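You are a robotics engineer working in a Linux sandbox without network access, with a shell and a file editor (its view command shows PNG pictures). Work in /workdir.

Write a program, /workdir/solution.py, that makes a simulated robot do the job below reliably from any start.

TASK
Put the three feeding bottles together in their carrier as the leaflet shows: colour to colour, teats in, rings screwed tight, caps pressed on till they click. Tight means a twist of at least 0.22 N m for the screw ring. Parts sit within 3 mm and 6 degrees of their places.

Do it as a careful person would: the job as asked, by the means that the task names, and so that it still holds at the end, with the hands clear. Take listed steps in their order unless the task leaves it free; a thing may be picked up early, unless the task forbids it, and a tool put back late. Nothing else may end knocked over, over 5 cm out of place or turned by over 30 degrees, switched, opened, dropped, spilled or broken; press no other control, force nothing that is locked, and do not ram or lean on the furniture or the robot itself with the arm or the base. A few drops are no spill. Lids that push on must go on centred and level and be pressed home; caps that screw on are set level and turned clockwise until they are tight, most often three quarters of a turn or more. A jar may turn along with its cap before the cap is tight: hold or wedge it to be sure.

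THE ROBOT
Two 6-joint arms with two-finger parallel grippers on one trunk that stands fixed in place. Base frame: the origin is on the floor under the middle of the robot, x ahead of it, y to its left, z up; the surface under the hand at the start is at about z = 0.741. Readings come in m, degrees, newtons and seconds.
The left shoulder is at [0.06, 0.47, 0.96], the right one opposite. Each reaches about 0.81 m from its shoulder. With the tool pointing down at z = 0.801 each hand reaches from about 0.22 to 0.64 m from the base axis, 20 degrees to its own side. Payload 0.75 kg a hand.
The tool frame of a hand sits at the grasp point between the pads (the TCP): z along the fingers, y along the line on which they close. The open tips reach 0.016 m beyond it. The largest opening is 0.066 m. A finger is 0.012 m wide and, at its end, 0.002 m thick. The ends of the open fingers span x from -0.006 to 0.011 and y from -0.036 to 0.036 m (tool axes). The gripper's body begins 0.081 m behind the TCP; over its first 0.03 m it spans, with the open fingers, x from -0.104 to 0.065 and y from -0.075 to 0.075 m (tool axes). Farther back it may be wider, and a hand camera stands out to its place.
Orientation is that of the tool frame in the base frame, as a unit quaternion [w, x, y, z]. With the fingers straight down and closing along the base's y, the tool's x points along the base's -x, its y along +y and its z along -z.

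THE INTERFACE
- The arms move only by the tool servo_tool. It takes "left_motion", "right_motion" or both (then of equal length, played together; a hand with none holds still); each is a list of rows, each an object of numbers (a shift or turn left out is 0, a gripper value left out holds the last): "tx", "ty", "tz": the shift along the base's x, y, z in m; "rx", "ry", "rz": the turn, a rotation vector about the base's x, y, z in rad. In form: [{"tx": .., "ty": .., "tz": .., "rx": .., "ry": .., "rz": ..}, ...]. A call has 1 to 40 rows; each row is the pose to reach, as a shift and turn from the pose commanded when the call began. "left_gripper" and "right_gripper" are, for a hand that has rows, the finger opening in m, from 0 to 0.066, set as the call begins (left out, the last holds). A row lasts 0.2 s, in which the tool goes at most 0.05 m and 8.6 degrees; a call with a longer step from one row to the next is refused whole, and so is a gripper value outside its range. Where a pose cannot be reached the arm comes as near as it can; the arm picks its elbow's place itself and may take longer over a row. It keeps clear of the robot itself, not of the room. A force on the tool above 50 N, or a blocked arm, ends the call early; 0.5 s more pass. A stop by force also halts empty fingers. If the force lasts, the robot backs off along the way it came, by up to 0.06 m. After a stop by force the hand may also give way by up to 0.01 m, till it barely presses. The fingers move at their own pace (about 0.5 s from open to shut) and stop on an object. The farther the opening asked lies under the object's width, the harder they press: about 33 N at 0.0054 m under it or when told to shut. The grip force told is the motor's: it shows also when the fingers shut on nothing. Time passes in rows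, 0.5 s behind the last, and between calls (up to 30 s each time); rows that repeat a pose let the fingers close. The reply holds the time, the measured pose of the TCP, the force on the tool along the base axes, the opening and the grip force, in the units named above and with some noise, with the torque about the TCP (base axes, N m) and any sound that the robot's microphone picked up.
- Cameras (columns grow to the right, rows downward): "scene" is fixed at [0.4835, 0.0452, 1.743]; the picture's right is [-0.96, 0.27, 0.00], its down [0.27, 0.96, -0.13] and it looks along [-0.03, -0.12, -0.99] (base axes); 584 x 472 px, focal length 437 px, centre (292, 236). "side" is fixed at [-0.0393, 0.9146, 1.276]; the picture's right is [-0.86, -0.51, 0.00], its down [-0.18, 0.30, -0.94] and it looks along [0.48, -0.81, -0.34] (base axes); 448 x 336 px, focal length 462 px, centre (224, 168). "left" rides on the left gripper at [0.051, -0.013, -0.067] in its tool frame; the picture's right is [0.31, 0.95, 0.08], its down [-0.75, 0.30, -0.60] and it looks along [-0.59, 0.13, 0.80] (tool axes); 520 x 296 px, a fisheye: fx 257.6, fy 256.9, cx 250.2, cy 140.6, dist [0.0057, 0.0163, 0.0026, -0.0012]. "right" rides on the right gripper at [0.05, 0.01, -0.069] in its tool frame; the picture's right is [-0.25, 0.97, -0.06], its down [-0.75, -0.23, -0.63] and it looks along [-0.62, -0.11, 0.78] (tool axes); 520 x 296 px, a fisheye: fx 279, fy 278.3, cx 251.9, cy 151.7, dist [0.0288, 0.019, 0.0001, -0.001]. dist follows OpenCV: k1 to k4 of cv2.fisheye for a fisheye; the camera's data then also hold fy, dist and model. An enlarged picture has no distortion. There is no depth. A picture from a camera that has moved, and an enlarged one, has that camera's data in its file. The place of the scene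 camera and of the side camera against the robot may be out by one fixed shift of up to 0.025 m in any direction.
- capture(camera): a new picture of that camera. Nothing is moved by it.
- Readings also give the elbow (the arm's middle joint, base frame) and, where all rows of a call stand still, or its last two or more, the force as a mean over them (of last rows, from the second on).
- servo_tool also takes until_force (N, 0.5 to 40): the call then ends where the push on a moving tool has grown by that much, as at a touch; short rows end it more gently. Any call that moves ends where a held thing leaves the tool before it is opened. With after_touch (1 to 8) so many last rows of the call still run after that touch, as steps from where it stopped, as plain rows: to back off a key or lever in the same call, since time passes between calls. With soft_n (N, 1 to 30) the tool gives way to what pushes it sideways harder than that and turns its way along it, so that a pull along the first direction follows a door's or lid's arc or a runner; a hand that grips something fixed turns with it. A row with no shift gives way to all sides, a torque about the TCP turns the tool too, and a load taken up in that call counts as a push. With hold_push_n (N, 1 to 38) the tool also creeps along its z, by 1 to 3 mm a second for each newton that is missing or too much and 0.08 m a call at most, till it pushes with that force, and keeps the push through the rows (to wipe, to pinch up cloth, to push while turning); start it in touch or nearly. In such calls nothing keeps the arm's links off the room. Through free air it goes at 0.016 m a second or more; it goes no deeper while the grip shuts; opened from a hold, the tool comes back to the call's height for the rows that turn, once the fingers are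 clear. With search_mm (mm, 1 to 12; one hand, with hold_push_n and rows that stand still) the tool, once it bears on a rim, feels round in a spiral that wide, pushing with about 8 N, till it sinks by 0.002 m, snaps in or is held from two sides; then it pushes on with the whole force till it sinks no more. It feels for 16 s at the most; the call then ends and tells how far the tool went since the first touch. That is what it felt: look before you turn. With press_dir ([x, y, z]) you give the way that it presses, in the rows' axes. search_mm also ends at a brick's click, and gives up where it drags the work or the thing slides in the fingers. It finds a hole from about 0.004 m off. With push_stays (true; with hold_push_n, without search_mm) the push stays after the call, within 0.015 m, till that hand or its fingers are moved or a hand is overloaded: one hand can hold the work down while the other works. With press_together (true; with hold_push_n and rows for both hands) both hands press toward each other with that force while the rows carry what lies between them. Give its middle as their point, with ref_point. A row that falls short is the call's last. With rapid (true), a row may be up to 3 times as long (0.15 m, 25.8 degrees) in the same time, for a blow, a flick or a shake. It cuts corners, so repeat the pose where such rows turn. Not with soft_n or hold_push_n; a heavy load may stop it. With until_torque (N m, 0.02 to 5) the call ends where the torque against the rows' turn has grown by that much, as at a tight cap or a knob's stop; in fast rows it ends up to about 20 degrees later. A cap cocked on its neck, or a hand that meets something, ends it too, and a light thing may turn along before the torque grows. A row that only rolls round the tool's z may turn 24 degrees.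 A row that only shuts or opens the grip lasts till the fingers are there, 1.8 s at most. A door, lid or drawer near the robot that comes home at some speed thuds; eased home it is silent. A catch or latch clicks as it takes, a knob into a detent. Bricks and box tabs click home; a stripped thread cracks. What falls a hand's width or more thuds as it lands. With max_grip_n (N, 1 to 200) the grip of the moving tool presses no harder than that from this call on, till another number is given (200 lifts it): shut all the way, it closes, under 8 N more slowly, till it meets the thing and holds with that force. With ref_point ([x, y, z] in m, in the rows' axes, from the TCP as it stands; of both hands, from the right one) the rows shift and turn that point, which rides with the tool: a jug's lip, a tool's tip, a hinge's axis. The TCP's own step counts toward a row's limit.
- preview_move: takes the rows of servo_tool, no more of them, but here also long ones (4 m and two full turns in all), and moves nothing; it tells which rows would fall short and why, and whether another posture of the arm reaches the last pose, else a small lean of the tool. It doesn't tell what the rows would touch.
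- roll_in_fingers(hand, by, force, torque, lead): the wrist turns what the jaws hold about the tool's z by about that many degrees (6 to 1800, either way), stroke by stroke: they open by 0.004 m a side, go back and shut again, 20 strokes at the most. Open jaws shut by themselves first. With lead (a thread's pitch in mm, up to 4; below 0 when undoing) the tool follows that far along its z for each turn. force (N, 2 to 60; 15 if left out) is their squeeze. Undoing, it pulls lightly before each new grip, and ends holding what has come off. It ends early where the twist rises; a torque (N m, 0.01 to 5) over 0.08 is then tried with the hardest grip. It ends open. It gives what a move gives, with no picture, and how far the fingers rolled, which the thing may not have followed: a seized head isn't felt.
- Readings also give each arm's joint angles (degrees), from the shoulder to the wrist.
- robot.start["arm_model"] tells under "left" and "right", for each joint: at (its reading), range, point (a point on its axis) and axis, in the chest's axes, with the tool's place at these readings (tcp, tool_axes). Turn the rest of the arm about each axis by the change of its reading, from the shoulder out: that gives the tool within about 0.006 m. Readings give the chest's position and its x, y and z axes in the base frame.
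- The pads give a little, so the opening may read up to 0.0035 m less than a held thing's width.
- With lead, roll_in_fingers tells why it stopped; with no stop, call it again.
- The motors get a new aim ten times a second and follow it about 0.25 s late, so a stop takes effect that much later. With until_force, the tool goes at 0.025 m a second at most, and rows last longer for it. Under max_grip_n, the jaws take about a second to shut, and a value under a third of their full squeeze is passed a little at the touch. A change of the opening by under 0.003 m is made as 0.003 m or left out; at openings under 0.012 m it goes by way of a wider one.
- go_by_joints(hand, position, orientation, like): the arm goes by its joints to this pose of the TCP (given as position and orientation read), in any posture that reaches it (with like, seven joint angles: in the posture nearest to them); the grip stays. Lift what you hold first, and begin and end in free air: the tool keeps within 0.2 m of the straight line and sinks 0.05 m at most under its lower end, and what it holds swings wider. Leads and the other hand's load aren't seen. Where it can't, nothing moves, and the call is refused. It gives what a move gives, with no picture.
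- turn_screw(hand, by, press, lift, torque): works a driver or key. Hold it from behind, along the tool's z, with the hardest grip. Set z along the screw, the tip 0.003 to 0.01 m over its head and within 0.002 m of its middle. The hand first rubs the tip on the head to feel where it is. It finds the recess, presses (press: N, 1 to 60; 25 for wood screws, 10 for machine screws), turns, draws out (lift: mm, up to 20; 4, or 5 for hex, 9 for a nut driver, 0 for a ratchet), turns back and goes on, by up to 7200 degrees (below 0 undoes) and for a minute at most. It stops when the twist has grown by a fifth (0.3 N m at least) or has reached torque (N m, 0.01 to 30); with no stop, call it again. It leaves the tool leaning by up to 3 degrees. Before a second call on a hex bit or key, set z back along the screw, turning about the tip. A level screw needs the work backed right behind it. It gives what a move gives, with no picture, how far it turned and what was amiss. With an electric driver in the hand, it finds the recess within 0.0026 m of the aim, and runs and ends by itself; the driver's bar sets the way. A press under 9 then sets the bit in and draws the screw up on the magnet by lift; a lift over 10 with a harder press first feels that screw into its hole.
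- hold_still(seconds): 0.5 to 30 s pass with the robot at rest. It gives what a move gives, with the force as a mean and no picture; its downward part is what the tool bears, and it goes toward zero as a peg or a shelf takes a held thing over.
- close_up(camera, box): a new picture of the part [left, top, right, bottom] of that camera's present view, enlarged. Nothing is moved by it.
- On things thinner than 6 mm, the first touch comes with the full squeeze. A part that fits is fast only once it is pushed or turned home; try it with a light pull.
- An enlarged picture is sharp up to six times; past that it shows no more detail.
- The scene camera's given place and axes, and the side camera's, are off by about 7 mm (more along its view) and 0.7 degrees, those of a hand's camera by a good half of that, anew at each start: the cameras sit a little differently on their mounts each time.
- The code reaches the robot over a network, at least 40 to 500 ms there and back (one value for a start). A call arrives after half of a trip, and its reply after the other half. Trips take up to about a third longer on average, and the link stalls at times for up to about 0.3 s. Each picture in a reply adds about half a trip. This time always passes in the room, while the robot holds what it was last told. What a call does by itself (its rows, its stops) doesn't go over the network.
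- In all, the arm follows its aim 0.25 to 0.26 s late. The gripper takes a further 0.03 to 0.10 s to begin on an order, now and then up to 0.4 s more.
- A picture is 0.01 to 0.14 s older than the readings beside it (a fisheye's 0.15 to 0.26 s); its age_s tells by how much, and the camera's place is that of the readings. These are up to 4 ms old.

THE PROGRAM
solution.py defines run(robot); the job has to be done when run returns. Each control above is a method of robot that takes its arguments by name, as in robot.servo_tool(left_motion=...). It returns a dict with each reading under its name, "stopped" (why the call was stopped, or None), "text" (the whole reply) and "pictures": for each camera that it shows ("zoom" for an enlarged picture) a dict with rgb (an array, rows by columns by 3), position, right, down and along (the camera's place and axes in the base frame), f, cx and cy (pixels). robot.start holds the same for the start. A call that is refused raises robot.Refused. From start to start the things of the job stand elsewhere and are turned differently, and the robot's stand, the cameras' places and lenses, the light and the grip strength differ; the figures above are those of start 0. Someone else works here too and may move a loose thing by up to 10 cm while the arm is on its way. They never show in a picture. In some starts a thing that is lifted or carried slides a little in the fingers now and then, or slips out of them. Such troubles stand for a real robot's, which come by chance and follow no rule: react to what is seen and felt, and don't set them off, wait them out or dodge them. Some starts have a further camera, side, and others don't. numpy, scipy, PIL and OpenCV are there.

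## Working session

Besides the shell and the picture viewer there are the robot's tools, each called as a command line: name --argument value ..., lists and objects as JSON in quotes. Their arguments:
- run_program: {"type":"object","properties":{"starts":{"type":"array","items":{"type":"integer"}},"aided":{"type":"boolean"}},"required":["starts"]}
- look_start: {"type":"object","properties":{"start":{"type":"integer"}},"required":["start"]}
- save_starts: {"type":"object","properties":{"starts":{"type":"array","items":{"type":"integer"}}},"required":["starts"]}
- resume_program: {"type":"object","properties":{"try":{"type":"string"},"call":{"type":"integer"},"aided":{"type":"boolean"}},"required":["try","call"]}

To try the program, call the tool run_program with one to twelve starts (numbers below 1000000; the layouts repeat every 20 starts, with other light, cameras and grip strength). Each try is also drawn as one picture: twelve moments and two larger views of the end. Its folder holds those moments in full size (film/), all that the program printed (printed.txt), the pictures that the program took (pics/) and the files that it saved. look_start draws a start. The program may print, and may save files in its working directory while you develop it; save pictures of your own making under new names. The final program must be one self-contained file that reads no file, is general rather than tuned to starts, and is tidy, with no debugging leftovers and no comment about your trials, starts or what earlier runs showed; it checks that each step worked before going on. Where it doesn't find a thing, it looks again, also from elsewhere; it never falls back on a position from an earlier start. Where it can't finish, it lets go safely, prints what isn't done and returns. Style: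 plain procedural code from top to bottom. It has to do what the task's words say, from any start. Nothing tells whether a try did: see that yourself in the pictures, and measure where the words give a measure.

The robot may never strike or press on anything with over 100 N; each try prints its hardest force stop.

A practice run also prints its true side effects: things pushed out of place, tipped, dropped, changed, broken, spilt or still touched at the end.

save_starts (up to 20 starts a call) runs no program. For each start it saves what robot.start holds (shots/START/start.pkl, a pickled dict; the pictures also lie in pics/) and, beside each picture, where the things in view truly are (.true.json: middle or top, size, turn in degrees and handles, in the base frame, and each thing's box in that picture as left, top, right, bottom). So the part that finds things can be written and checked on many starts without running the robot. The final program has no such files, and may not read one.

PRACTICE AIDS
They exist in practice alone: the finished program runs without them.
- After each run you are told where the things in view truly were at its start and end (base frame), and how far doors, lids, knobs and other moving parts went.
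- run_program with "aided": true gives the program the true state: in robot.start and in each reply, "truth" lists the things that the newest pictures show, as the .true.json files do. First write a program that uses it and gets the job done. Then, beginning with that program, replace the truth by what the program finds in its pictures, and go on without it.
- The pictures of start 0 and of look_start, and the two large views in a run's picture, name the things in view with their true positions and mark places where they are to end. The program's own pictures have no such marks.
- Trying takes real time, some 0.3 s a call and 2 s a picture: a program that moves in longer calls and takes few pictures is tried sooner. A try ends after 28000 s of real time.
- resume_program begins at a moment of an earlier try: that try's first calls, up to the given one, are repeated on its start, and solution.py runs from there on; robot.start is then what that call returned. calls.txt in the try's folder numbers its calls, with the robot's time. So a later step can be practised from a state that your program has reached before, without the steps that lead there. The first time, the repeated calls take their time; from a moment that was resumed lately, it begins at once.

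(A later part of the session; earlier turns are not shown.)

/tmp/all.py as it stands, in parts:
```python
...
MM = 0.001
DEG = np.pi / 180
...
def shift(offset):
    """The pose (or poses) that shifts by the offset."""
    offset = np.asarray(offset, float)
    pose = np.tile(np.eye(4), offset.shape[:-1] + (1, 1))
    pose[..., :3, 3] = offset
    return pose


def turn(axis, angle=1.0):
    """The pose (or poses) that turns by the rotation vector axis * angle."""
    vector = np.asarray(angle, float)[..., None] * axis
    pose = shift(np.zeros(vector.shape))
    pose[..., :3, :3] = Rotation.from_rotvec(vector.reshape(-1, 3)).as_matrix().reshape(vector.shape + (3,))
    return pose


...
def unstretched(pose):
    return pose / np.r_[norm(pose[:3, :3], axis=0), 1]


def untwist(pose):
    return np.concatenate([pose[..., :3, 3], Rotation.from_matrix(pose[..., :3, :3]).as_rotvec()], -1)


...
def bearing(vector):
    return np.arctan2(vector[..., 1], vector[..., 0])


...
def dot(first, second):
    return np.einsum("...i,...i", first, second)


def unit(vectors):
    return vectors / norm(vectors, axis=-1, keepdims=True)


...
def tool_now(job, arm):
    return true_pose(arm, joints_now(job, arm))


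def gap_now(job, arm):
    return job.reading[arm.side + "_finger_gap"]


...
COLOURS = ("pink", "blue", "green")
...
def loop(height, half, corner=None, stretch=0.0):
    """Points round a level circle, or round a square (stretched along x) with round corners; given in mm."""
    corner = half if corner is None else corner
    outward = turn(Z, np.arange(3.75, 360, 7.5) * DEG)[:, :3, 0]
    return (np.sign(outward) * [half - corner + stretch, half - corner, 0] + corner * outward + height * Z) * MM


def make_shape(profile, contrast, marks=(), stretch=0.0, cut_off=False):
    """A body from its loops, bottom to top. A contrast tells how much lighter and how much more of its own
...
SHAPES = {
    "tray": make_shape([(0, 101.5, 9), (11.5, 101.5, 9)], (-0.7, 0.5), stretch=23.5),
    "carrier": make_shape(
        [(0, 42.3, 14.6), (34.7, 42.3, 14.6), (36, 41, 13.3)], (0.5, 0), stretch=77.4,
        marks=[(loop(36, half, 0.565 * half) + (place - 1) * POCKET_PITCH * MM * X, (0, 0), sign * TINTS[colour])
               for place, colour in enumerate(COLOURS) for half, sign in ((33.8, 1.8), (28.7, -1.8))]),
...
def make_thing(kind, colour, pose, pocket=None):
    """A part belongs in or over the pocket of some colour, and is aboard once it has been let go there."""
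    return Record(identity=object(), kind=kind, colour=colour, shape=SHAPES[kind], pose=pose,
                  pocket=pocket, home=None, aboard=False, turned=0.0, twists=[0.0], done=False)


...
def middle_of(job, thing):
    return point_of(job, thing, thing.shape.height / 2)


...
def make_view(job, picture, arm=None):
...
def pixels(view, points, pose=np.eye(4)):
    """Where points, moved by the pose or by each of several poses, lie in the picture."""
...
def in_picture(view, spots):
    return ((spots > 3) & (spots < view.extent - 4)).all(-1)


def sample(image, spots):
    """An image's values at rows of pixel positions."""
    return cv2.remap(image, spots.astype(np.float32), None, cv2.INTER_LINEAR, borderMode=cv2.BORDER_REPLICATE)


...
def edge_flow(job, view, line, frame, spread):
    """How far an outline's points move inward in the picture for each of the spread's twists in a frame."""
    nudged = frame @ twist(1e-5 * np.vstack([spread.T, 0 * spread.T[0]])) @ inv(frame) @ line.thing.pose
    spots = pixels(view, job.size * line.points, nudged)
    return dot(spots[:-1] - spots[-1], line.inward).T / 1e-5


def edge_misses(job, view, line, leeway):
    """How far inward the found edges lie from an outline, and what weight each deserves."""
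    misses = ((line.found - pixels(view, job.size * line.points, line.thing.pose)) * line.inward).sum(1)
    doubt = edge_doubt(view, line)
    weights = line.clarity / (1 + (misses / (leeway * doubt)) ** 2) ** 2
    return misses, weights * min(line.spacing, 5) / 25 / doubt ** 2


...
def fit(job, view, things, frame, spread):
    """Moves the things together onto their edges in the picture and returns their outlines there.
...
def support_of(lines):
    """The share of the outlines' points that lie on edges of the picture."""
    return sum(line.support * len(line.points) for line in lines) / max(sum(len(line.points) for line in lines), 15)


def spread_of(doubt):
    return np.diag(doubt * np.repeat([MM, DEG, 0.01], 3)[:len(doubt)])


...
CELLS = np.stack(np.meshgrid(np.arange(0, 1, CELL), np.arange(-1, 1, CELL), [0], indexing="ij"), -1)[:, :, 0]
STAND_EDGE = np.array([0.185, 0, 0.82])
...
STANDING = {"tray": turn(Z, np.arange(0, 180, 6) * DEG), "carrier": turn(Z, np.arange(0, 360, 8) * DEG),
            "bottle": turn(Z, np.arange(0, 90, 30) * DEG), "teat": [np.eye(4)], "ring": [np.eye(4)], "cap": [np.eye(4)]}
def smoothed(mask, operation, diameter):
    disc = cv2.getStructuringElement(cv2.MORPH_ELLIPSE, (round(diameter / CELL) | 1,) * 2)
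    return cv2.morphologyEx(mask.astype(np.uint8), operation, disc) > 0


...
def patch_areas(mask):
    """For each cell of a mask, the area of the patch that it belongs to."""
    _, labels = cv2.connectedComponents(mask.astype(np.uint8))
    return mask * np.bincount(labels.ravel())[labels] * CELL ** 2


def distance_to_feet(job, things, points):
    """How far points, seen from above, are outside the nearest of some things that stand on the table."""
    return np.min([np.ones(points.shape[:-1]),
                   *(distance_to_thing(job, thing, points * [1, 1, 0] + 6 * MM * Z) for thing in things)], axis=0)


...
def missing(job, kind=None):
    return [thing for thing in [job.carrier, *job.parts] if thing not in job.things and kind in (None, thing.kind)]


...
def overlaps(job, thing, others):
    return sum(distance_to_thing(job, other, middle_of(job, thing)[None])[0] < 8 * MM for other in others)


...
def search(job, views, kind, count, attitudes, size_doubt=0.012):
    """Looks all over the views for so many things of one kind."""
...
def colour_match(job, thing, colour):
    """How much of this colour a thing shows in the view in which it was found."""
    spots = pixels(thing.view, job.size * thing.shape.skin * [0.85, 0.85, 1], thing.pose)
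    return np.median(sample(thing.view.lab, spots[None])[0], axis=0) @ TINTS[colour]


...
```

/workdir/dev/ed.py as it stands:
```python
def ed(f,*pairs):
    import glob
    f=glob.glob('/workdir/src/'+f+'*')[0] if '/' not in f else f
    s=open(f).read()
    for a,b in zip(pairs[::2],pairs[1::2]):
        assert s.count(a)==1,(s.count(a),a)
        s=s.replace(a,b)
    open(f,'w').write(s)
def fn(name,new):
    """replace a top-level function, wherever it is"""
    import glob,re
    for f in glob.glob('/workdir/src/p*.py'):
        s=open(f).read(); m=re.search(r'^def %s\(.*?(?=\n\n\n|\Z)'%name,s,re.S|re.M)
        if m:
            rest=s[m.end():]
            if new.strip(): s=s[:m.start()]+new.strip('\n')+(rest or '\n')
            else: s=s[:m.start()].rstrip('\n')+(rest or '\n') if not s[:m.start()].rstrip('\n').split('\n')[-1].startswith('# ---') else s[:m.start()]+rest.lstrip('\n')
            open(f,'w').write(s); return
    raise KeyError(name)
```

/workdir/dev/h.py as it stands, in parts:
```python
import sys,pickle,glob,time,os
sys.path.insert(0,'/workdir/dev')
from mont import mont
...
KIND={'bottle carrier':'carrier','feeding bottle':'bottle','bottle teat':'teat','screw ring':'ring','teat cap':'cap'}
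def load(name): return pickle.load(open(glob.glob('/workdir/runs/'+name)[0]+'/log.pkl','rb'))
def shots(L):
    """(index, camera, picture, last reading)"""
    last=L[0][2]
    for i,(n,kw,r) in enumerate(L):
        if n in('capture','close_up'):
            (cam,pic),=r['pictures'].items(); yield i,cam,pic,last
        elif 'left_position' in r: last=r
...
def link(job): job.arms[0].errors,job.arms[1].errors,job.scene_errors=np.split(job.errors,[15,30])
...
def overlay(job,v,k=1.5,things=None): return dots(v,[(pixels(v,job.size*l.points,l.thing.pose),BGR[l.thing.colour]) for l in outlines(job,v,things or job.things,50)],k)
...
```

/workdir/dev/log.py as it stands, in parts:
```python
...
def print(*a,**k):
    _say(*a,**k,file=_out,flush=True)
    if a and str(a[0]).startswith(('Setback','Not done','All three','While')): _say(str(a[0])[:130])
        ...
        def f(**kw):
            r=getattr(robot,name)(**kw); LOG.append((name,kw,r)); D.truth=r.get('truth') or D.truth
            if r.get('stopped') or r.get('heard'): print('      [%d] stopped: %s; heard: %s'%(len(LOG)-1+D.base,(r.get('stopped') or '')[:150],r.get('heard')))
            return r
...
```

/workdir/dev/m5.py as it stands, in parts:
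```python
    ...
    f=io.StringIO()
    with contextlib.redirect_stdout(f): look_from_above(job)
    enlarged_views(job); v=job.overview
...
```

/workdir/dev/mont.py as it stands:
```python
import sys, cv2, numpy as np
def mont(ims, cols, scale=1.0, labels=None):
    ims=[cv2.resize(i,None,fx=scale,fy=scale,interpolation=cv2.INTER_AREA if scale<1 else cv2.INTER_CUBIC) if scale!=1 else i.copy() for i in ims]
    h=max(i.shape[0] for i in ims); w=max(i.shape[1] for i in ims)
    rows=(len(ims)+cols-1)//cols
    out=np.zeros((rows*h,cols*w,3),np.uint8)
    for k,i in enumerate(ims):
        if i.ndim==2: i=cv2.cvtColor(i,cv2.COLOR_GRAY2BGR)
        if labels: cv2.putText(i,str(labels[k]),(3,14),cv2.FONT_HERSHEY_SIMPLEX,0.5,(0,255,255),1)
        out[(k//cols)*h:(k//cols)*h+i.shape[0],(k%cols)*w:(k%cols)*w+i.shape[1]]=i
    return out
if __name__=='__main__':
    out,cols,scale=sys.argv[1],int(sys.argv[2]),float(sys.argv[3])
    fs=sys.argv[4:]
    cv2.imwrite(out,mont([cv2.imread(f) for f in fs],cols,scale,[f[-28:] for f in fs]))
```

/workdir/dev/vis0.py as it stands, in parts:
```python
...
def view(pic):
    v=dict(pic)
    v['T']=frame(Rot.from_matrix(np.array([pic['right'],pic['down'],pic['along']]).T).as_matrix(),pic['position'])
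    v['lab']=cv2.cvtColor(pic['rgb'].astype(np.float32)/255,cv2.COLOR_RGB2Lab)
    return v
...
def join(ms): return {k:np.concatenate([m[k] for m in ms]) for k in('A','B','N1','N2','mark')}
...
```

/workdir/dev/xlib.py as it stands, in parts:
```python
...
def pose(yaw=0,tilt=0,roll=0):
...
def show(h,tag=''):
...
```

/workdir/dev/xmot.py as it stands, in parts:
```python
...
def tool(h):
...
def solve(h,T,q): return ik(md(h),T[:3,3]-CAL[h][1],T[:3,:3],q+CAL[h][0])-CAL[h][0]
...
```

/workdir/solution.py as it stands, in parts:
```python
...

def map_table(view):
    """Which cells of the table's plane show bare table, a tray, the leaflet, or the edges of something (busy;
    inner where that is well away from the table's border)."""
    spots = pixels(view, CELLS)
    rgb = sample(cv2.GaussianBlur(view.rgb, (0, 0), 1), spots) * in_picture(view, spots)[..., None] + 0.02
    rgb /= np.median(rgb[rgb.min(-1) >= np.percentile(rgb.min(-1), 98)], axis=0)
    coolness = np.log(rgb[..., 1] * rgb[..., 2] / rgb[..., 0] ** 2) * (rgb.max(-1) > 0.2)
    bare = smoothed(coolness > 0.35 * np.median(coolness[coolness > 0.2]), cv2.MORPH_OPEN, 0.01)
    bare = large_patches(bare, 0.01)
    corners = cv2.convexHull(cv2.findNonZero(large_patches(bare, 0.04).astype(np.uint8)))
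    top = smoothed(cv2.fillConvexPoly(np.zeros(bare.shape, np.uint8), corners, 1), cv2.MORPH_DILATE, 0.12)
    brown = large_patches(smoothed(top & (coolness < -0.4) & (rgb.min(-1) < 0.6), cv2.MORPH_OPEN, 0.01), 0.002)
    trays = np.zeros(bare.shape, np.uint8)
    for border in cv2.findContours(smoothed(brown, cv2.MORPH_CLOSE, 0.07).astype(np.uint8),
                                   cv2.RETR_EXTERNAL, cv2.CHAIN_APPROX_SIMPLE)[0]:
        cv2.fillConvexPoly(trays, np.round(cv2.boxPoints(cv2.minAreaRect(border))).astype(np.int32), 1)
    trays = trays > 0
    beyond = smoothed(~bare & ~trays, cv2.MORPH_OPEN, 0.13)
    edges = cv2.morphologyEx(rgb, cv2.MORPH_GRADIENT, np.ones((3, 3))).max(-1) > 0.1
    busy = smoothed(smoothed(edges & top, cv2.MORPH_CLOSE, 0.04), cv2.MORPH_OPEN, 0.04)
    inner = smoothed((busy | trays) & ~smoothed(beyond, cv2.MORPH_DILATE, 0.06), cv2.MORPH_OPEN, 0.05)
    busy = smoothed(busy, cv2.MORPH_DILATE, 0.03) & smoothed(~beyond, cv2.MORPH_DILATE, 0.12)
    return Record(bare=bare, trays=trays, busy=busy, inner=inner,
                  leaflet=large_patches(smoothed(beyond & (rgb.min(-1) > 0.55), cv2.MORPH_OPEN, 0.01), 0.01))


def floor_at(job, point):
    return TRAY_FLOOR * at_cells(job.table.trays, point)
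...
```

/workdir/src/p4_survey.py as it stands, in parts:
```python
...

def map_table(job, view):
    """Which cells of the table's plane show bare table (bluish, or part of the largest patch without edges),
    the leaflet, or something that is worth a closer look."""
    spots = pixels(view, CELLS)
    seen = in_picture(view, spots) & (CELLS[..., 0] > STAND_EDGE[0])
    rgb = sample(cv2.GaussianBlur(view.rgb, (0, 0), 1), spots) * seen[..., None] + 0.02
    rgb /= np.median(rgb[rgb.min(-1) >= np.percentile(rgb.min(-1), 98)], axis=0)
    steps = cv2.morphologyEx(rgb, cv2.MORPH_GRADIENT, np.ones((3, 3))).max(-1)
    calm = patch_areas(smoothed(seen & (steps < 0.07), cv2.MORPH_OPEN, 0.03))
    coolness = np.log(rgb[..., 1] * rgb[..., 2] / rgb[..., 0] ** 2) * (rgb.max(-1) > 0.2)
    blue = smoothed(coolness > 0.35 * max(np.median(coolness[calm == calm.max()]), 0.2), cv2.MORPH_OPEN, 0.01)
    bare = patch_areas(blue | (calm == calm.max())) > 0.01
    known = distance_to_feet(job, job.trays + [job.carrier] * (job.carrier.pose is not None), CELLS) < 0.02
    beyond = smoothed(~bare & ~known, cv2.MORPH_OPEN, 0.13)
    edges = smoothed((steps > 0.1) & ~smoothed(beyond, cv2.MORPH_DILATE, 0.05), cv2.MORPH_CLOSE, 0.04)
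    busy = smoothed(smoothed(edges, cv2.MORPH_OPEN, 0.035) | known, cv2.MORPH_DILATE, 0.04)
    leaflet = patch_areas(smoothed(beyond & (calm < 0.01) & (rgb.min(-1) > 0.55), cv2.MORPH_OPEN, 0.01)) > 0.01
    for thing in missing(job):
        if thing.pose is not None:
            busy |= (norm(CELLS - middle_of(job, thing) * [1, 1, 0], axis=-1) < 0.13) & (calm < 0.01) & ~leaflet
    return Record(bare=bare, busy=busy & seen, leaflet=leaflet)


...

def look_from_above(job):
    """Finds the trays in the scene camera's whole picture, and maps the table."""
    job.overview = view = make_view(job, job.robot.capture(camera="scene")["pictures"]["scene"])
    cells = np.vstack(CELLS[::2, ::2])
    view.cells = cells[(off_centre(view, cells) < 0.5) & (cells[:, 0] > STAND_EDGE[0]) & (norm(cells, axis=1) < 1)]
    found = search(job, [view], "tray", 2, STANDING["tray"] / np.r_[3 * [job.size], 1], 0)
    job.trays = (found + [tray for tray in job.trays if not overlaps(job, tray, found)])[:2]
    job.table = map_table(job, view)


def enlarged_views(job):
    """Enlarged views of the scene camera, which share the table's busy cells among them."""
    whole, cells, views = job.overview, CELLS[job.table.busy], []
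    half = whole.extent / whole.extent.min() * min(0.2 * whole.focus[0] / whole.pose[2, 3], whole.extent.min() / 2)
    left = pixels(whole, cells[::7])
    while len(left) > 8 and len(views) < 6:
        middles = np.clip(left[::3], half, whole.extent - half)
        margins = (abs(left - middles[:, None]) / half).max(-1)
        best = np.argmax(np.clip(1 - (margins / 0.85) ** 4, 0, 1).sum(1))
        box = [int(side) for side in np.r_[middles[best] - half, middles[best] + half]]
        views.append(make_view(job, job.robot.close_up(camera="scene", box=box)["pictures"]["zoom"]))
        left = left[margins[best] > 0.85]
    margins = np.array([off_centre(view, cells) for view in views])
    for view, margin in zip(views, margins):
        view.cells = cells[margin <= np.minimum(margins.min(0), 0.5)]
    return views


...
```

View /workdir/v/b.png

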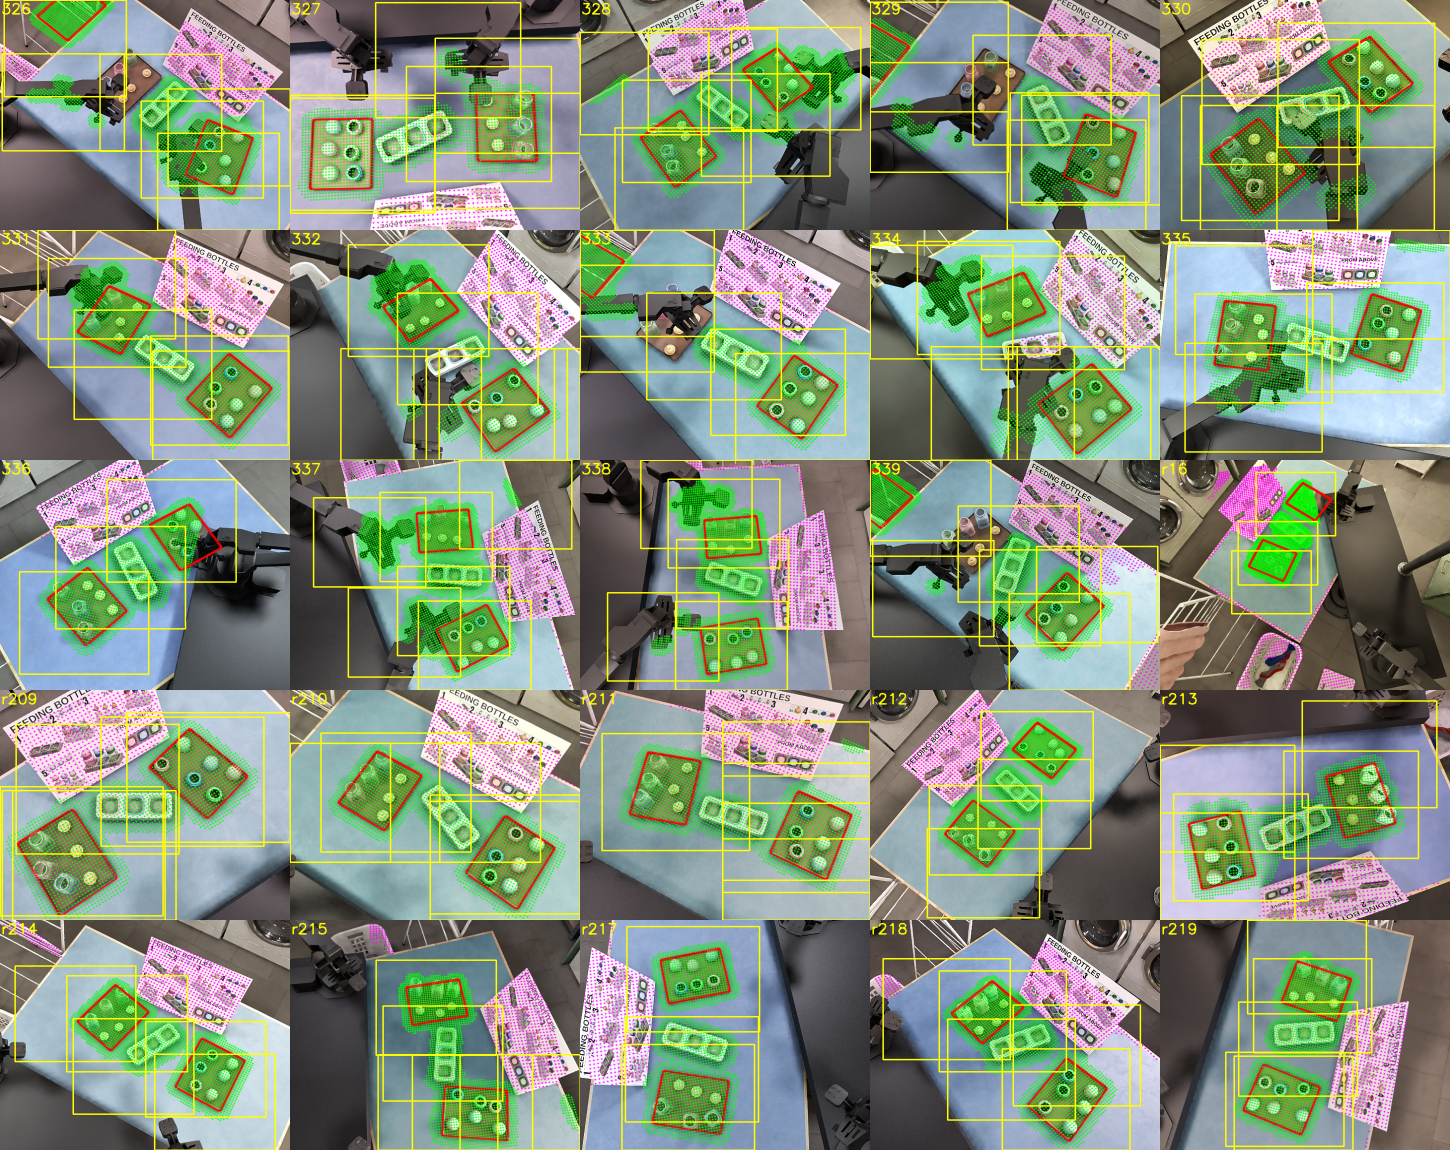

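```bash
cd /workdir && python3 - <<'E'
import sys; sys.path.insert(0,'/workdir/dev')
from ed import *
fn('map_table','''
def map_table(view):
    """What the cells of the table's plane show. Bare table is bluish, or part of the largest patch without edges."""
    spots = pixels(view, CELLS)
    seen = in_picture(view, spots) & (CELLS[..., 0] > STAND_EDGE[0])
    rgb = sample(cv2.GaussianBlur(view.rgb, (0, 0), 1), spots) * seen[..., None] + 0.02
    rgb /= np.median(rgb[rgb.min(-1) >= np.percentile(rgb.min(-1), 98)], axis=0)
    steps = cv2.morphologyEx(rgb, cv2.MORPH_GRADIENT, np.ones((3, 3))).max(-1)
    calm = patch_areas(smoothed(seen & (steps < 0.07), cv2.MORPH_OPEN, 0.03))
    coolness = np.log(rgb[..., 1] * rgb[..., 2] / rgb[..., 0] ** 2) * (rgb.max(-1) > 0.2)
    blue = smoothed(coolness > 0.35 * max(np.median(coolness[calm == calm.max()]), 0.2), cv2.MORPH_OPEN, 0.01)
    return Record(seen=seen, bare=patch_areas(blue | (calm == calm.max())) > 0.01, calm=calm > 0.01,
                  edges=steps > 0.1, pale=rgb.min(-1) > 0.55)


def mark_busy_cells(job, table):
    """Adds to the map the leaflet's cells, and those that are worth a closer look."""
    known = distance_to_feet(job, job.trays + [job.carrier] * (job.carrier.pose is not None), CELLS) < 0.02
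    beyond = smoothed(~table.bare & ~known, cv2.MORPH_OPEN, 0.13)
    table.leaflet = patch_areas(smoothed(beyond & table.pale & ~table.calm, cv2.MORPH_OPEN, 0.01)) > 0.01
    edges = smoothed(table.edges & ~smoothed(beyond, cv2.MORPH_DILATE, 0.05), cv2.MORPH_CLOSE, 0.04)
    table.busy = smoothed(smoothed(edges, cv2.MORPH_OPEN, 0.035) | known, cv2.MORPH_DILATE, 0.04) & table.seen
    for thing in missing(job):
        if thing.pose is not None:
            around = norm(CELLS - middle_of(job, thing) * [1, 1, 0], axis=-1) < 0.13
            table.busy |= around & table.seen & ~table.calm & ~table.leaflet
''')
fn('look_from_above','''
def look_from_above(job):
    """Maps the table and finds the trays on it, in the scene camera's whole picture."""
    job.overview = view = make_view(job, job.robot.capture(camera="scene")["pictures"]["scene"])
    job.table = map_table(view)
    view.cells = CELLS[::2, ::2][(smoothed(job.table.bare, cv2.MORPH_CLOSE, 0.4) & ~job.table.bare)[::2, ::2]]
    found = search(job, [view], "tray", 2, STANDING["tray"] / np.r_[3 * [job.size], 1], 0)
    job.trays = (found + [tray for tray in job.trays if not overlaps(job, tray, found)])[:2]
    mark_busy_cells(job, job.table)
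''')
ed('p4','left = pixels(whole, cells[::7])','left = np.clip(pixels(whole, cells[::7]), 0.2 * half, whole.extent - 0.2 * half)')
E
python3 dev/m5.py "(k[0]=='3' and len(k)==3) or k[0]=='r'" | tr ';' '\n' | awk '{print $1,$2,$3,$4}' | tr '\n' ';'; echo
grep -E "==== .* cap|gap|held cap|down|fit cap|heard" runs/030_start214/out.txt runs/030_start210/out.txt -h | sed -n '/pink cap/,$p' | grep -vE "bottle|teat|ring" | cut -c1-150 | grep -E "cap|heard" | head -70
```

```text
300 .87#0 .78#1 /.00;301 .84#0 .74#1 /.00;302 .68#0 /.50 [-1;303 .91#0 .74#1 /.00;304 .83#1 .80#0 /.00;305 .93#0 .86#1 /.00;306 .92#1 .91#0 /.00;307 .92#0 .80#1 /.00;308 .86#0 .81#1 /.00;309 .91#0 .66#3 /.42;310 .91#1 .87#0 /.00;311 .94#0 .89#1 /.00;312 .94#0 .72#1 /.00;313 .75#0 .73#1 /.00;314 .85#1 .82#0 /.00;315 .89#0 .73#1 /.00;316 .82#0 .61#2 /.41;317 .90#0 .82#1 /.00;318 .91#0 .84#1 /.00;319 .87#0 .69#1 /.43;320 .86#1 .71#0 /.00;321 .90#1 .88#0 /.00;322 .70#0 .54#5 /.45;323 .87#0 .78#1 /.00;324 .91#0 .83#1 /.00;325 .92#0 .75#1 /.00;326 .73#1 .72#0 /.00;327 .93#0 .77#1 /.00;328 .91#0 .82#2 /.00;329 .81#0 .68#3 /.43;330 .95#0 .83#1 /.00;331 .96#0 .81#1 /.00;332 .95#0 .75#1 /.00;333 .94#0 .65#1 /.43;334 .83#0 .82#1 /.00;335 .95#0 .61#4 /.53;336 .90#0 .72#1 /.00;337 .82#0 .75#1 /.00;338 .91#0 .85#1 /.00;339 .93#0 .70#1 /.00;r100 .98#0 .89#1 /.00;r101 .97#0 .89#1 /.00;r102 .94#0 .85#1 /.00;r103 .94#0 .85#1 /.00;r104 .96#0 .89#1 /.00;r105 .97#0 .92#1 /.00;r106 .87#0 .86#1 /.00;r107 .94#0 .85#1 /.00;r108 .91#0 .87#1 /.00;r109 .90#1 .89#0 /.00;r110 .83#0 .75#1 /.00;r16 .90#0 .69#1 /.36;r209 .89#0 .78#1 /.00;r210 .95#0 .85#1 /.00;r211 .96#0 .89#1 /.00;r212 .95#0 .91#1 /.00;r213 .91#0 .73#1 /.00;r214 .95#0 .91#1 /.00;r215 .88#0 .75#1 /.00;r217 .90#1 .81#0 /.00;r218 .92#0 .70#1 /.00;r219 .91#1 .82#0 /.00;
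==== pink cap call 430 t 748
    #433 fit cap sup 0.80 share 1.00 d[-0.  -0.2  0.   0.   0.  -0. ] E[ 0.4 -1.  -0. ] tilt 0/0
    #438 fit held cap sup 0.77 share 0.91 d[0.  0.2 0.7 0.8 2.5 0.1] E[-0.2 -0.2  0.7] tilt 0/3
    #440 fit held cap sup 0.70 share 0.94 d[ 0.  -0.1  0.   0.3  1.9  0.1] E[-1.  -0.2  0.8] tilt 3/1
    #446 fit held cap sup 0.64 share 0.97 d[-2.2  0.4  0.9 -0.3 -0.8 -0. ] E[-2.2 -1.2  1.9] tilt 5/1
    #452 fit held cap sup 0.68 share 0.99 d[-0.1  0.   0.8  0.2  2.9 -0. ] E[-3.1 -1.5  1.3] tilt 8/1
    #455 fit held cap sup 0.61 share 0.96 d[ 0.2 -0.1 -0.4  0.8  9.2  0. ] E[-1.4 -0.2  2.3] tilt 8/9
    #461 fit held cap sup 0.57 share 0.96 d[-0.4  0.1 -0.1  0.3  0.5  0. ] E[-2.6 -0.9  1.1] tilt 2/1
    #461 fit held cap sup 0.57 share 0.96 d[-0.4  0.1 -0.2  0.6  1.2  0. ] E[-2.5 -0.9  1.1] tilt 2/1
    #466 fit held cap sup 0.62 share 0.96 d[-0.5  0.  -0.2  0.2  4.6  0. ] E[-2.5 -0.5  1.5] tilt 2/4
    #469 fit held cap sup 0.58 share 0.95 d[ 0.2 -0.   0.1  0.3 -0.3 -0. ] E[-1.7 -1.2  1.8] tilt 3/1
    #469 fit held cap sup 0.58 share 0.95 d[ 0.2 -0.   0.1  0.5 -0.4 -0.1] E[-1.7 -1.3  1.8] tilt 3/1
    #475 fit held cap sup 0.63 share 0.96 d[-0.   0.  -0.1  0.1  0.1  0. ] E[-2.8 -1.1  1.1] tilt 2/1
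    #480 fit held cap sup 0.62 share 0.96 d[-0.5  0.  -0.1 -0.1  5.   0. ] E[-2.4 -0.3  1.1] tilt 2/4
Setback: the pink cap doesn't go down to its place
==== pink cap call 488 t 821
    #489 fit held cap sup 0.74 share 0.96 d[ 0.   0.  -0.2 -0.2  1.1  0. ] E[-1.4 -1.4  2.2] tilt 32/35
    #491 fit held cap sup 0.71 share 0.96 d[-0.1 -0.1 -0.1 -0.5  1.   0. ] E[-1.  -2.   0.4] tilt 3/2
    #497 fit held cap sup 0.73 share 0.96 d[-0.2  0.   0.1 -0.1 -0.8  0. ] E[-1.2 -2.5  0.4] tilt 5/1
    #502 fit held cap sup 0.69 share 0.96 d[-0.3 -0.  -0.2 -0.1  4.3  0. ] E[-2.1 -1.3  0.1] tilt 1/2
    #505 fit held cap sup 0.69 share 0.96 d[ 0.1 -0.1 -0.4  0.2  0.9  0. ] E[-0.9 -2.   1.2] tilt 3/0
    #511 fit held cap sup 0.75 share 0.97 d[ 0.3  0.1 -3.2 -0.6 -4.7  0. ] E[-1.1 -2.3  0.5] tilt 9/6
    #515 fit held cap sup 0.65 share 0.96 d[ 0.1 -0.  -0.5 -0.4  5.4  0. ] E[-1.  -2.3  0.4] tilt 4/2
    #518 fit held cap sup 0.67 share 0.97 d[-0.1  0.  -0.2  0.   0.7  0. ] E[-0.8 -2.4  0.8] tilt 3/0
    #524 fit held cap sup 0.71 share 0.96 d[ 0.  -0.   0.1 -0.1 -0.4  0. ] E[-1.1 -1.6  0.8] tilt 4/1
    #529 fit held cap sup 0.71 share 0.97 d[-0.3 -0.  -0.3  0.1  4.5  0. ] E[-0.6 -2.2  0.3] tilt 0/3
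Setback: the pink cap doesn't go down to its place
==== pink cap call 537 t 878
    #538 fit held cap sup 0.69 share 0.97 d[ 1.3  0.2 -4.7  0.2 -2.3 -0. ] E[-0.7 -0.9  2.3] tilt 41/43
    #540 fit held cap sup 0.62 share 0.99 d[ 0.4 -0.1 -0.3  0.4  0.2  0. ] E[-2.9 -0.4  0.6] tilt 2/1
    #546 fit held cap sup 0.59 share 0.99 d[-0.1 -0.   0.1  0.1 -0.3  0. ] E[-3.1 -0.3  0.6] tilt 4/1
    #546 fit held cap sup 0.59 share 1.00 d[-0.1 -0.   0.2  0.2 -0.4  0.3] E[-3.1 -0.3  0.6] tilt 4/1
    #551 fit held cap sup 0.65 share 0.97 d[ 0.2  0.  -0.4 -0.2  6.1  0. ] E[-2.8 -0.8  0.4] tilt 3/5
    #554 fit held cap sup 0.62 share 0.97 d[ 0.3  0.1 -0.2 -0.   3.3 -0. ] E[-3.2 -1.3  0.1] tilt 1/3
    #560 fit held cap sup 0.57 share 0.99 d[-0.3 -0.1 -0.1  0.3  0.8  0. ] E[-3.1 -1.6 -0.1] tilt 3/1
    #560 fit held cap sup 0.56 share 0.97 d[-0.3  0.  -0.2  0.5  0.9  2. ] E[-3.1 -1.7 -0.2] tilt 3/1
    #566 fit held cap sup 0.66 share 0.97 d[ 0.4  0.   0.1 -0.1  6.4  0. ] E[-2.4 -1.   0. ] tilt 5/5
    #569 fit held cap sup 0.62 share 0.99 d[ 0.7  0.  -0.6  0.2  3.7  0. ] E[-2.4 -0.6 -0. ] tilt 1/3
    #575 fit held cap sup 0.55 share 0.99 d[-0.6 -0.   0.1  0.4 -2.4  0. ] E[-3.  -1.4 -1. ] tilt 5/3
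    #575 fit held cap sup 0.53 share 0.99 d[-0.4 -0.2  0.3  1.9 -3.3  1.6] E[-2.6 -1.4 -0.7] tilt 5/4
    #580 fit held cap sup 0.64 share 1.00 d[ 0.3  0.1 -0.5 -0.2  5.6 -0. ] E[-2.8 -1.4 -0.7] tilt 0/2
Setback: the pink cap doesn't go down to its place
==== pink cap call 588 t 939
    #589 fit held cap sup 0.69 share 1.00 d[-0.   0.1 -0.4 -0.1  1.7 -0. ] E[-0.9 -1.5  2.5] tilt 66/68
    #591 fit held cap sup 0.67 share 1.00 d[ 0.   0.   0.3 -0.1 -0.6 -0. ] E[ 1.9 -3.6 -1.3] tilt 1/1
    #597 fit held cap sup 0.68 share 0.84 d[-0.1  0.1  0.1 -0.1 -0.2 -0. ] E[ 1.2 -2.9 -1.4] tilt 2/1
    #602 fit held cap sup 0.75 share 0.90 d[ 0.2 -0.1 -0.2  0.4  2.1  0. ] E[ 1.5 -2.8 -0.4] tilt 1/1
    #605 fit held cap sup 0.72 share 0.93 d[ 0.2 -0.  -0.1  0.   1.3 -0. ] E[ 0.7 -3.3 -0.8] tilt 1/1
    #610 fit held cap sup 0.70 share 0.93 d[-0.   0.  -0.1  0.  -0.3 -0. ] E[ 0.5 -3.  -0.6] tilt 2/1
    #616 fit held cap sup 0.75 share 0.94 d[ 0.1 -0.1 -0.3  0.6  1.5  0. ] E[ 1.2 -2.6 -1.7] tilt 1/1
    #619 fit held cap sup 0.66 share 0.91 d[-0.3  0.1 -2.6 -1.  -0.4 -0. ] E[ 1.2 -3.1 -1. ] tilt 4/1
    #624 fit held cap sup 0.72 share 0.88 d[-0.7  0.2 -0.2 -0.5 -1.8 -0. ] E[ 1.1 -3.1 -0.5] tilt 4/2
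    #630 fit held cap sup 0.60 share 0.66 d[-1.1 -0.2 -0.6  0.7  5.   0. ] E[ 1.4 -4.5 -1.6] tilt 9/2
    #635 fit cap sup 0.15 share 1.00 d[ 2.4  0.5  2.   1.2 -0.4 -0. ] E[-8.3 -3.9  1.8] tilt 21/2
    #635 fit cap sup 0.69 share 1.00 d[10.5  3.7  0.3 -8.1 17.2  0.1] E[-0.2 -0.7  0.1] tilt 21/19
==== pink cap call 455 t 970
    #457 fit cap sup 0.79 share 1.00 d[-1.8  1.2  0.   0.   0.  -0. ] E[-1.2  0.1  0.1] tilt 0/0
    #462 fit held cap sup 0.71 share 0.96 d[-0.1  0.2 -0.1  0.1 -0.7 -0. ] E[-0.7  0.7  0.6] tilt 0/1
    #464 fit held cap sup 0.77 share 0.97 d[ 0.2 -0.1  0.   0.1 -0.2  0. ] E[-0.2  0.3  2. ] tilt 1/1
    #469 fit held cap sup 0.78 share 0.99 d[-0.2  0.   0.  -0.3 -0.8 -0. ] E[-0.6 -0.1  2.2] tilt 1/1
    #475 fit held cap sup 0.80 share 0.99 d[-0.1  0.   0.2 -0.3  0.8 -0. ] E[-0.3 -0.2  1.6] tilt 1/1
    #480 fit cap sup 0.69 share 0.88 d[-0.  -0.4  1.  -1.3 -0.5  0.1] E[0.5 0.3 0.8] tilt 0/1
    #483 fit cap+ sup 0.68 share 1.00 d[ 0.4 -0.7 -1.2  0.3 -0.  -0. ] E[-0.9  0.3 -1.4] tilt 0/0
      [492] stopped: ; heard: snap
    #496 fit cap sup 0.68 share 1.00 d[-0.3 -0.7 -2.1 -0.8 -0.5  0. ] E[-1.3  0.9 -1.5] tilt 0/1
==== blue cap call 496 t 1041
    #499 fit cap sup 0.90 share 1.00 d[-1.3  0.3  0.   0.   0.   0. ] E[-0.4  0.3  0.1] tilt 0/0
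    #504 fit held cap sup 0.88 share 0.94 d[-0.   0.1 -0.   0.2  1.2 -0. ] E[-0.9  0.8 -0. ] tilt 1/2
    #506 fit held cap sup 0.68 share 0.94 d[ 0.3 -0.1 -0.1 -0.3  0.1  0. ] E[0.3 0.1 1.6] tilt 1/0
    #512 fit held cap sup 0.59 share 0.96 d[-0.5  0.1  0.   0.7 -0.6  0. ] E[0.4 0.3 0.9] tilt 1/1
```

```bash
cd /workdir && cat > dev/ds.py <<'E'
# dataset of looks at held parts: python3 dev/ds.py kind runs...
from h import *
import re
kind=sys.argv[1]; out=[]
for d in sum((sorted(glob.glob('/workdir/runs/'+r+'*')) for r in sys.argv[2:]),[]):
    txt=open(d+'/out.txt').read(); want={int(n) for n in re.findall(r'#(\d+) fit held '+kind,txt)}
    if not want: continue
    L=pickle.load(open(d+'/log.pkl','rb')); js=sorted(int(f[-7:-4]) for f in glob.glob(d+'/job*.pkl')); prev=None
    for i,cam,pic,last in shots(L):
        if i in want:
            n=max(j for j in js if j<=i); job,(k,b0,dz)=pickle.load(open(d+'/job%03d.pkl'%n,'rb')); link(job); job.reading={a:b for a,b in last.items() if a!='pictures'}; arm=job.arms[cam=='right']; tool=tool_now(job,arm)
            def mine(x): c=(x['centre'][0]+1j*x['centre'][1])*k+b0; return np.array([c.real,c.imag,x['centre'][2]+dz])
            T=[x for x in L[i][2].get('truth') or [] if KIND.get(x['name'])==kind]
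            if not T: continue
            x=min(T,key=lambda x:norm(mine(x)-tool[:3,3])); job.overview=job.table=None
            for a in job.arms: a.last_view=None
            for t in [job.carrier,*job.parts]: t.shape=None
            job.trays=[]
            out.append(dict(run=d.split('/')[-1],i=i,job=job,cam=cam,pic=pic,centre=mine(x),tilt=x['tilt'],yaw=x['yaw']+np.angle(k)/DEG,size=x['size'],first=prev!=n)); prev=n
pickle.dump(out,open('/tmp/ds_%s.pkl'%kind,'wb')); print(len(out))
E
python3 dev/ds.py cap 030; cat > dev/c1.py <<'E'
from h import *
ims=[]
for e in pickle.load(open('/tmp/ds_cap.pkl','rb')):
    if not (e['first'] and e['tilt']<=1): continue
    job=e['job']; link(job); arm=job.arms[e['cam']=='right']; v=make_view(job,e['pic'],arm); tool=tool_now(job,arm); job.things=[]
    c=make_thing('cap','white',shift(e['centre']-.019*job.size*Z)@turn(Z,bearing(tool[:3,1])-np.pi/2)); p0=c.pose
    lines=fit(job,v,[c],c.pose,spread_of([.3,.3,.3,0,0,0,8,8,8]))
    print(e['run'],e['i'],'gap/width %.3f F %.0f'%(gap_now(job,arm)/job.size/.049,job.reading[arm.side+'_grip_force']),'sup %.2f'%support_of(lines),norm(c.pose[:3,:3],axis=0).round(3),((inv(p0)@c.pose)[:3,3]*1000).round(1),e['size'],'%.3f'%job.size)
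    m=(pixels(v,middle_of(job,c)[None])[0]*2).astype(int); im=cv2.copyMakeBorder(overlay(job,v,2,[c]),200,200,200,200,0); ims.append(im[m[1]:m[1]+400,m[0]+20:m[0]+380])
cv2.imwrite('v/a.png',mont(ims,4))
E
python3 dev/c1.py
```

```text
69
030_start210 462 gap/width 0.882 F 14 sup 0.63 [1.01 0.91 0.98] [ 0.   0.2 -0.1] [0.049, 0.049, 0.038] 0.986
030_start210 504 gap/width 0.884 F 14 sup 0.75 [0.92 0.91 1.  ] [0.2 0.4 0. ] [0.049, 0.049, 0.038] 0.986
030_start210 547 gap/width 0.886 F 14 sup 0.68 [1.07 0.92 0.95] [-0.   0.3 -0.1] [0.049, 0.049, 0.038] 0.986
030_start214 438 gap/width 0.847 F 12 sup 0.72 [1.   0.89 1.  ] [-0.  -0.2 -0. ] [0.047, 0.047, 0.036] 0.959
030_start218 514 gap/width 0.948 F 15 sup 0.47 [0.96 0.94 1.03] [-0.  -0.6  0.2] [0.051, 0.051, 0.039] 1.018
030_start218 552 gap/width 0.986 F 14 sup 0.57 [1.06 1.02 0.9 ] [-0.2 -0.3 -0. ] [0.051, 0.051, 0.039] 1.018
```

View /workdir/v/a.png

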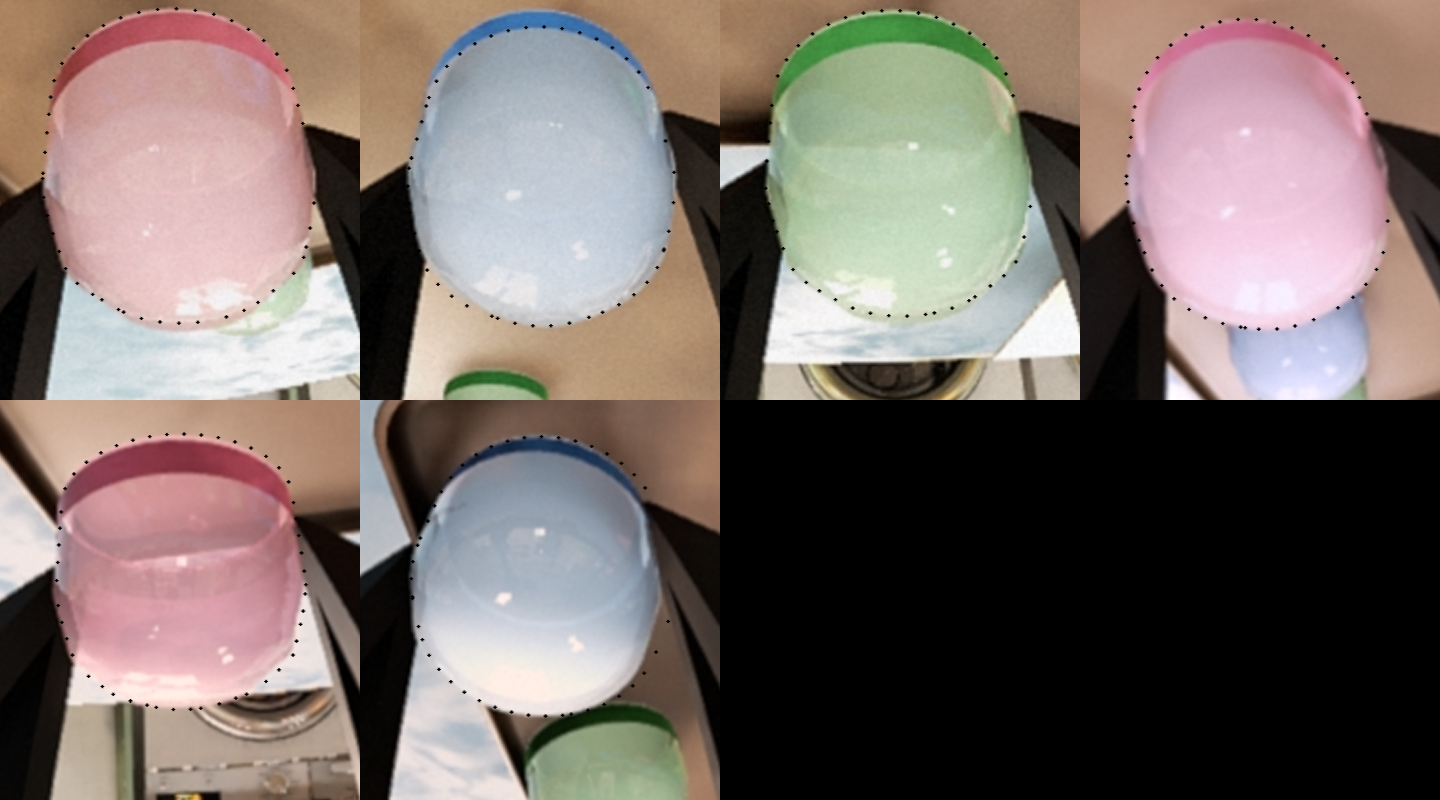

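```bash
cd /workdir && sed -i "s/r'#(\\\\d+) fit held '+kind/r'#(\\\\d+) fit (?:held )?'+kind/; s/first=prev!=n)); prev=n/held=(held:=('#%d fit held'%i) in txt),first=held and prev!=n)); prev=n if held else prev/" dev/ds.py && python3 dev/ds.py cap 030 && cat > dev/c2.py <<'E'
from h import *
H=np.array([0,10,19,24,28,31,34,36,37.3,38]); R=np.interp(H,SHAPES['cap'].heights*1000,SHAPES['cap'].halves*1000); band=4.5
V=[]
for e in pickle.load(open('/tmp/ds_cap.pkl','rb')):
    if e['tilt']>1 or (e['run'][-3:]=='218' and e['i']>540): continue
    job=e['job']; link(job); arm=job.arms[e['cam']=='right']; v=make_view(job,e['pic'],arm); tool=tool_now(job,arm); job.things=[]
    p=shift(e['centre']-.019*job.size*Z)@turn(Z,bearing(tool[:3,1])-np.pi/2); V.append((e,job,v,p,gap_now(job,arm)/job.size/.049))
for it in range(5):
    SHAPES['cap']=make_shape(list(zip(H,R)),(.3,.7),marks=[(loop(band,R[0]),(.5,-1.5),0)])
    A=np.zeros((len(H)+1,)*2); b=np.zeros(len(H)+1); ims=[]; sups=[]; info=[]
    for e,job,v,p,g in V:
        c=make_thing('cap','white',p@np.diag([1,g+.025 if e['held'] else 1,1,1])); c.view=v; c.colour=max(COLOURS,key=lambda k:colour_match(job,c,k))
        sp=spread_of([.6,.6,.6,.5,.5,0,0,2*e['held'],0]); l,=fit(job,v,[c],p,sp); sups.append(l.support)
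        m,w=edge_misses(job,v,l,4); z=l.points[:,2]*1000; rad=unit(l.points*[1,1,0]); s0=pixels(v,job.size*l.points,c.pose)
        fr=dot(pixels(v,job.size*(l.points+MM*rad),c.pose)-s0,l.inward); fz=dot(pixels(v,job.size*(l.points+MM*Z),c.pose)-s0,l.inward)
        J=np.c_[np.array([np.interp(z,H,k) for k in np.eye(len(H))]).T*fr[:,None],fz*l.marked]; F=edge_flow(job,v,l,p,sp)
        d=untwist(unstretched(inv(p)@c.pose)); am=np.r_[d[:3]/.0006,d[3:5]/(.5*DEG),0,0,0,0]
        C=inv(F.T*w@F+np.eye(9)); A+=J.T*w@J-(J.T*w@F)@C@(F.T*w@J); b+=J.T*w@m-(J.T*w@F)@C@(F.T*w@m-am)
        info.append('%d%s %.2f %s%s'%(e['i'],'h'*e['held'],l.support,(d[:3]*1000).round(1),' %.3f'%(norm(c.pose[:3,1])-g)*e['held']))
        q=(pixels(v,middle_of(job,c)[None])[0]*1.5).astype(int); im=cv2.copyMakeBorder(overlay(job,v,1.5,[c]),140,140,140,140,0); ims.append(im[q[1]:q[1]+280,q[0]+15:q[0]+265])
    x=np.linalg.solve(A+np.eye(len(b))/.7**2,b); R+=x[:-1]; band+=x[-1]; print(np.mean(sups).round(3),R.round(1),band.round(1))
print('; '.join(info)); cv2.imwrite('v/a.png',mont(ims[::2][:15],5))
E
python3 dev/c2.py
```

```text
89
0.512 [24.6 24.5 24.3 22.9 21.5 19.7 16.  12.1  7.   1.9] 6.2
0.706 [24.6 24.5 24.3 22.8 21.6 19.6 15.8 13.   6.9  1.8] 7.0
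0.735 [24.7 24.5 24.3 22.8 21.6 19.6 15.4 13.2  6.8  1.7] 7.1
0.72 [24.7 24.4 24.3 22.8 21.6 19.6 15.4 13.2  6.7  1.5] 7.1
0.719 [24.7 24.4 24.3 22.8 21.6 19.6 15.4 13.2  6.6  1.4] 7.1
457 0.79 [-0.4 -0.2 -0.4]; 462h 0.80 [ 0.2  0.3 -0.1] 0.024; 464h 0.79 [1.  0.  1.1] 0.026; 469h 0.78 [0.8 0.2 1.2] 0.031; 475h 0.78 [ 0.6 -0.1  0.9] 0.027; 480 0.71 [ 0.5 -0.3  0.7]; 483 0.66 [-0.8 -0.5 -0.7]; 496 0.58 [-1.4 -0.5 -0.6]; 499 0.83 [-0.2  0.4  0.2]; 504h 0.79 [-0.5  0.8 -0.4] 0.025; 506h 0.71 [ 0.5 -0.3  0.8] 0.028; 512h 0.64 [ 0.8 -0.2  0.6] 0.021; 517h 0.66 [ 0.4 -0.3  0.5] 0.025; 522 0.52 [ 0.2 -0.7 -0. ]; 525 0.67 [-0.9 -0.9 -0.7]; 539 0.67 [-1.  -0.8 -0.6]; 542 0.78 [-0.9 -0.4 -0.6]; 547h 0.82 [-0.6  0.3 -0.7] 0.025; 549h 0.78 [ 0.5 -0.2  0.2] 0.023; 560h 0.74 [0.8 0.3 0.6] 0.020; 565 0.67 [ 0.2 -0.3  0.3]; 567 0.59 [-0.1 -0.2  0.2]; 583 0.58 [0.4 0.  0.4]; 433 0.75 [ 0.2 -0.7  0.4]; 438h 0.75 [-0.  -0.2  0.1] 0.036; 502h 0.74 [ 0.   0.6 -0.2] 0.043; 529h 0.74 [ 0.2 -0.3  0.3] 0.046; 554h 0.72 [ 0.  -0.   0.1] 0.053; 569h 0.76 [0.1 0.3 0.4] 0.040; 580h 0.73 [ 0.1 -0.2  0.3] 0.043; 591h 0.75 [-0.3 -0.4 -0.3] 0.048; 602h 0.75 [-0.  -0.4  0.7] 0.044; 605h 0.71 [0.  0.4 0.3] 0.044; 616h 0.79 [-0.  -0.2 -0.5] 0.042; 509 0.67 [ 0.7 -1.   0.8]; 514h 0.72 [ 0.9 -1.1  0.9] 0.004; 532 0.69 [ 0.9 -0.4  1. ]; 535 0.71 [ 0.1 -0.5  0.1]
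```

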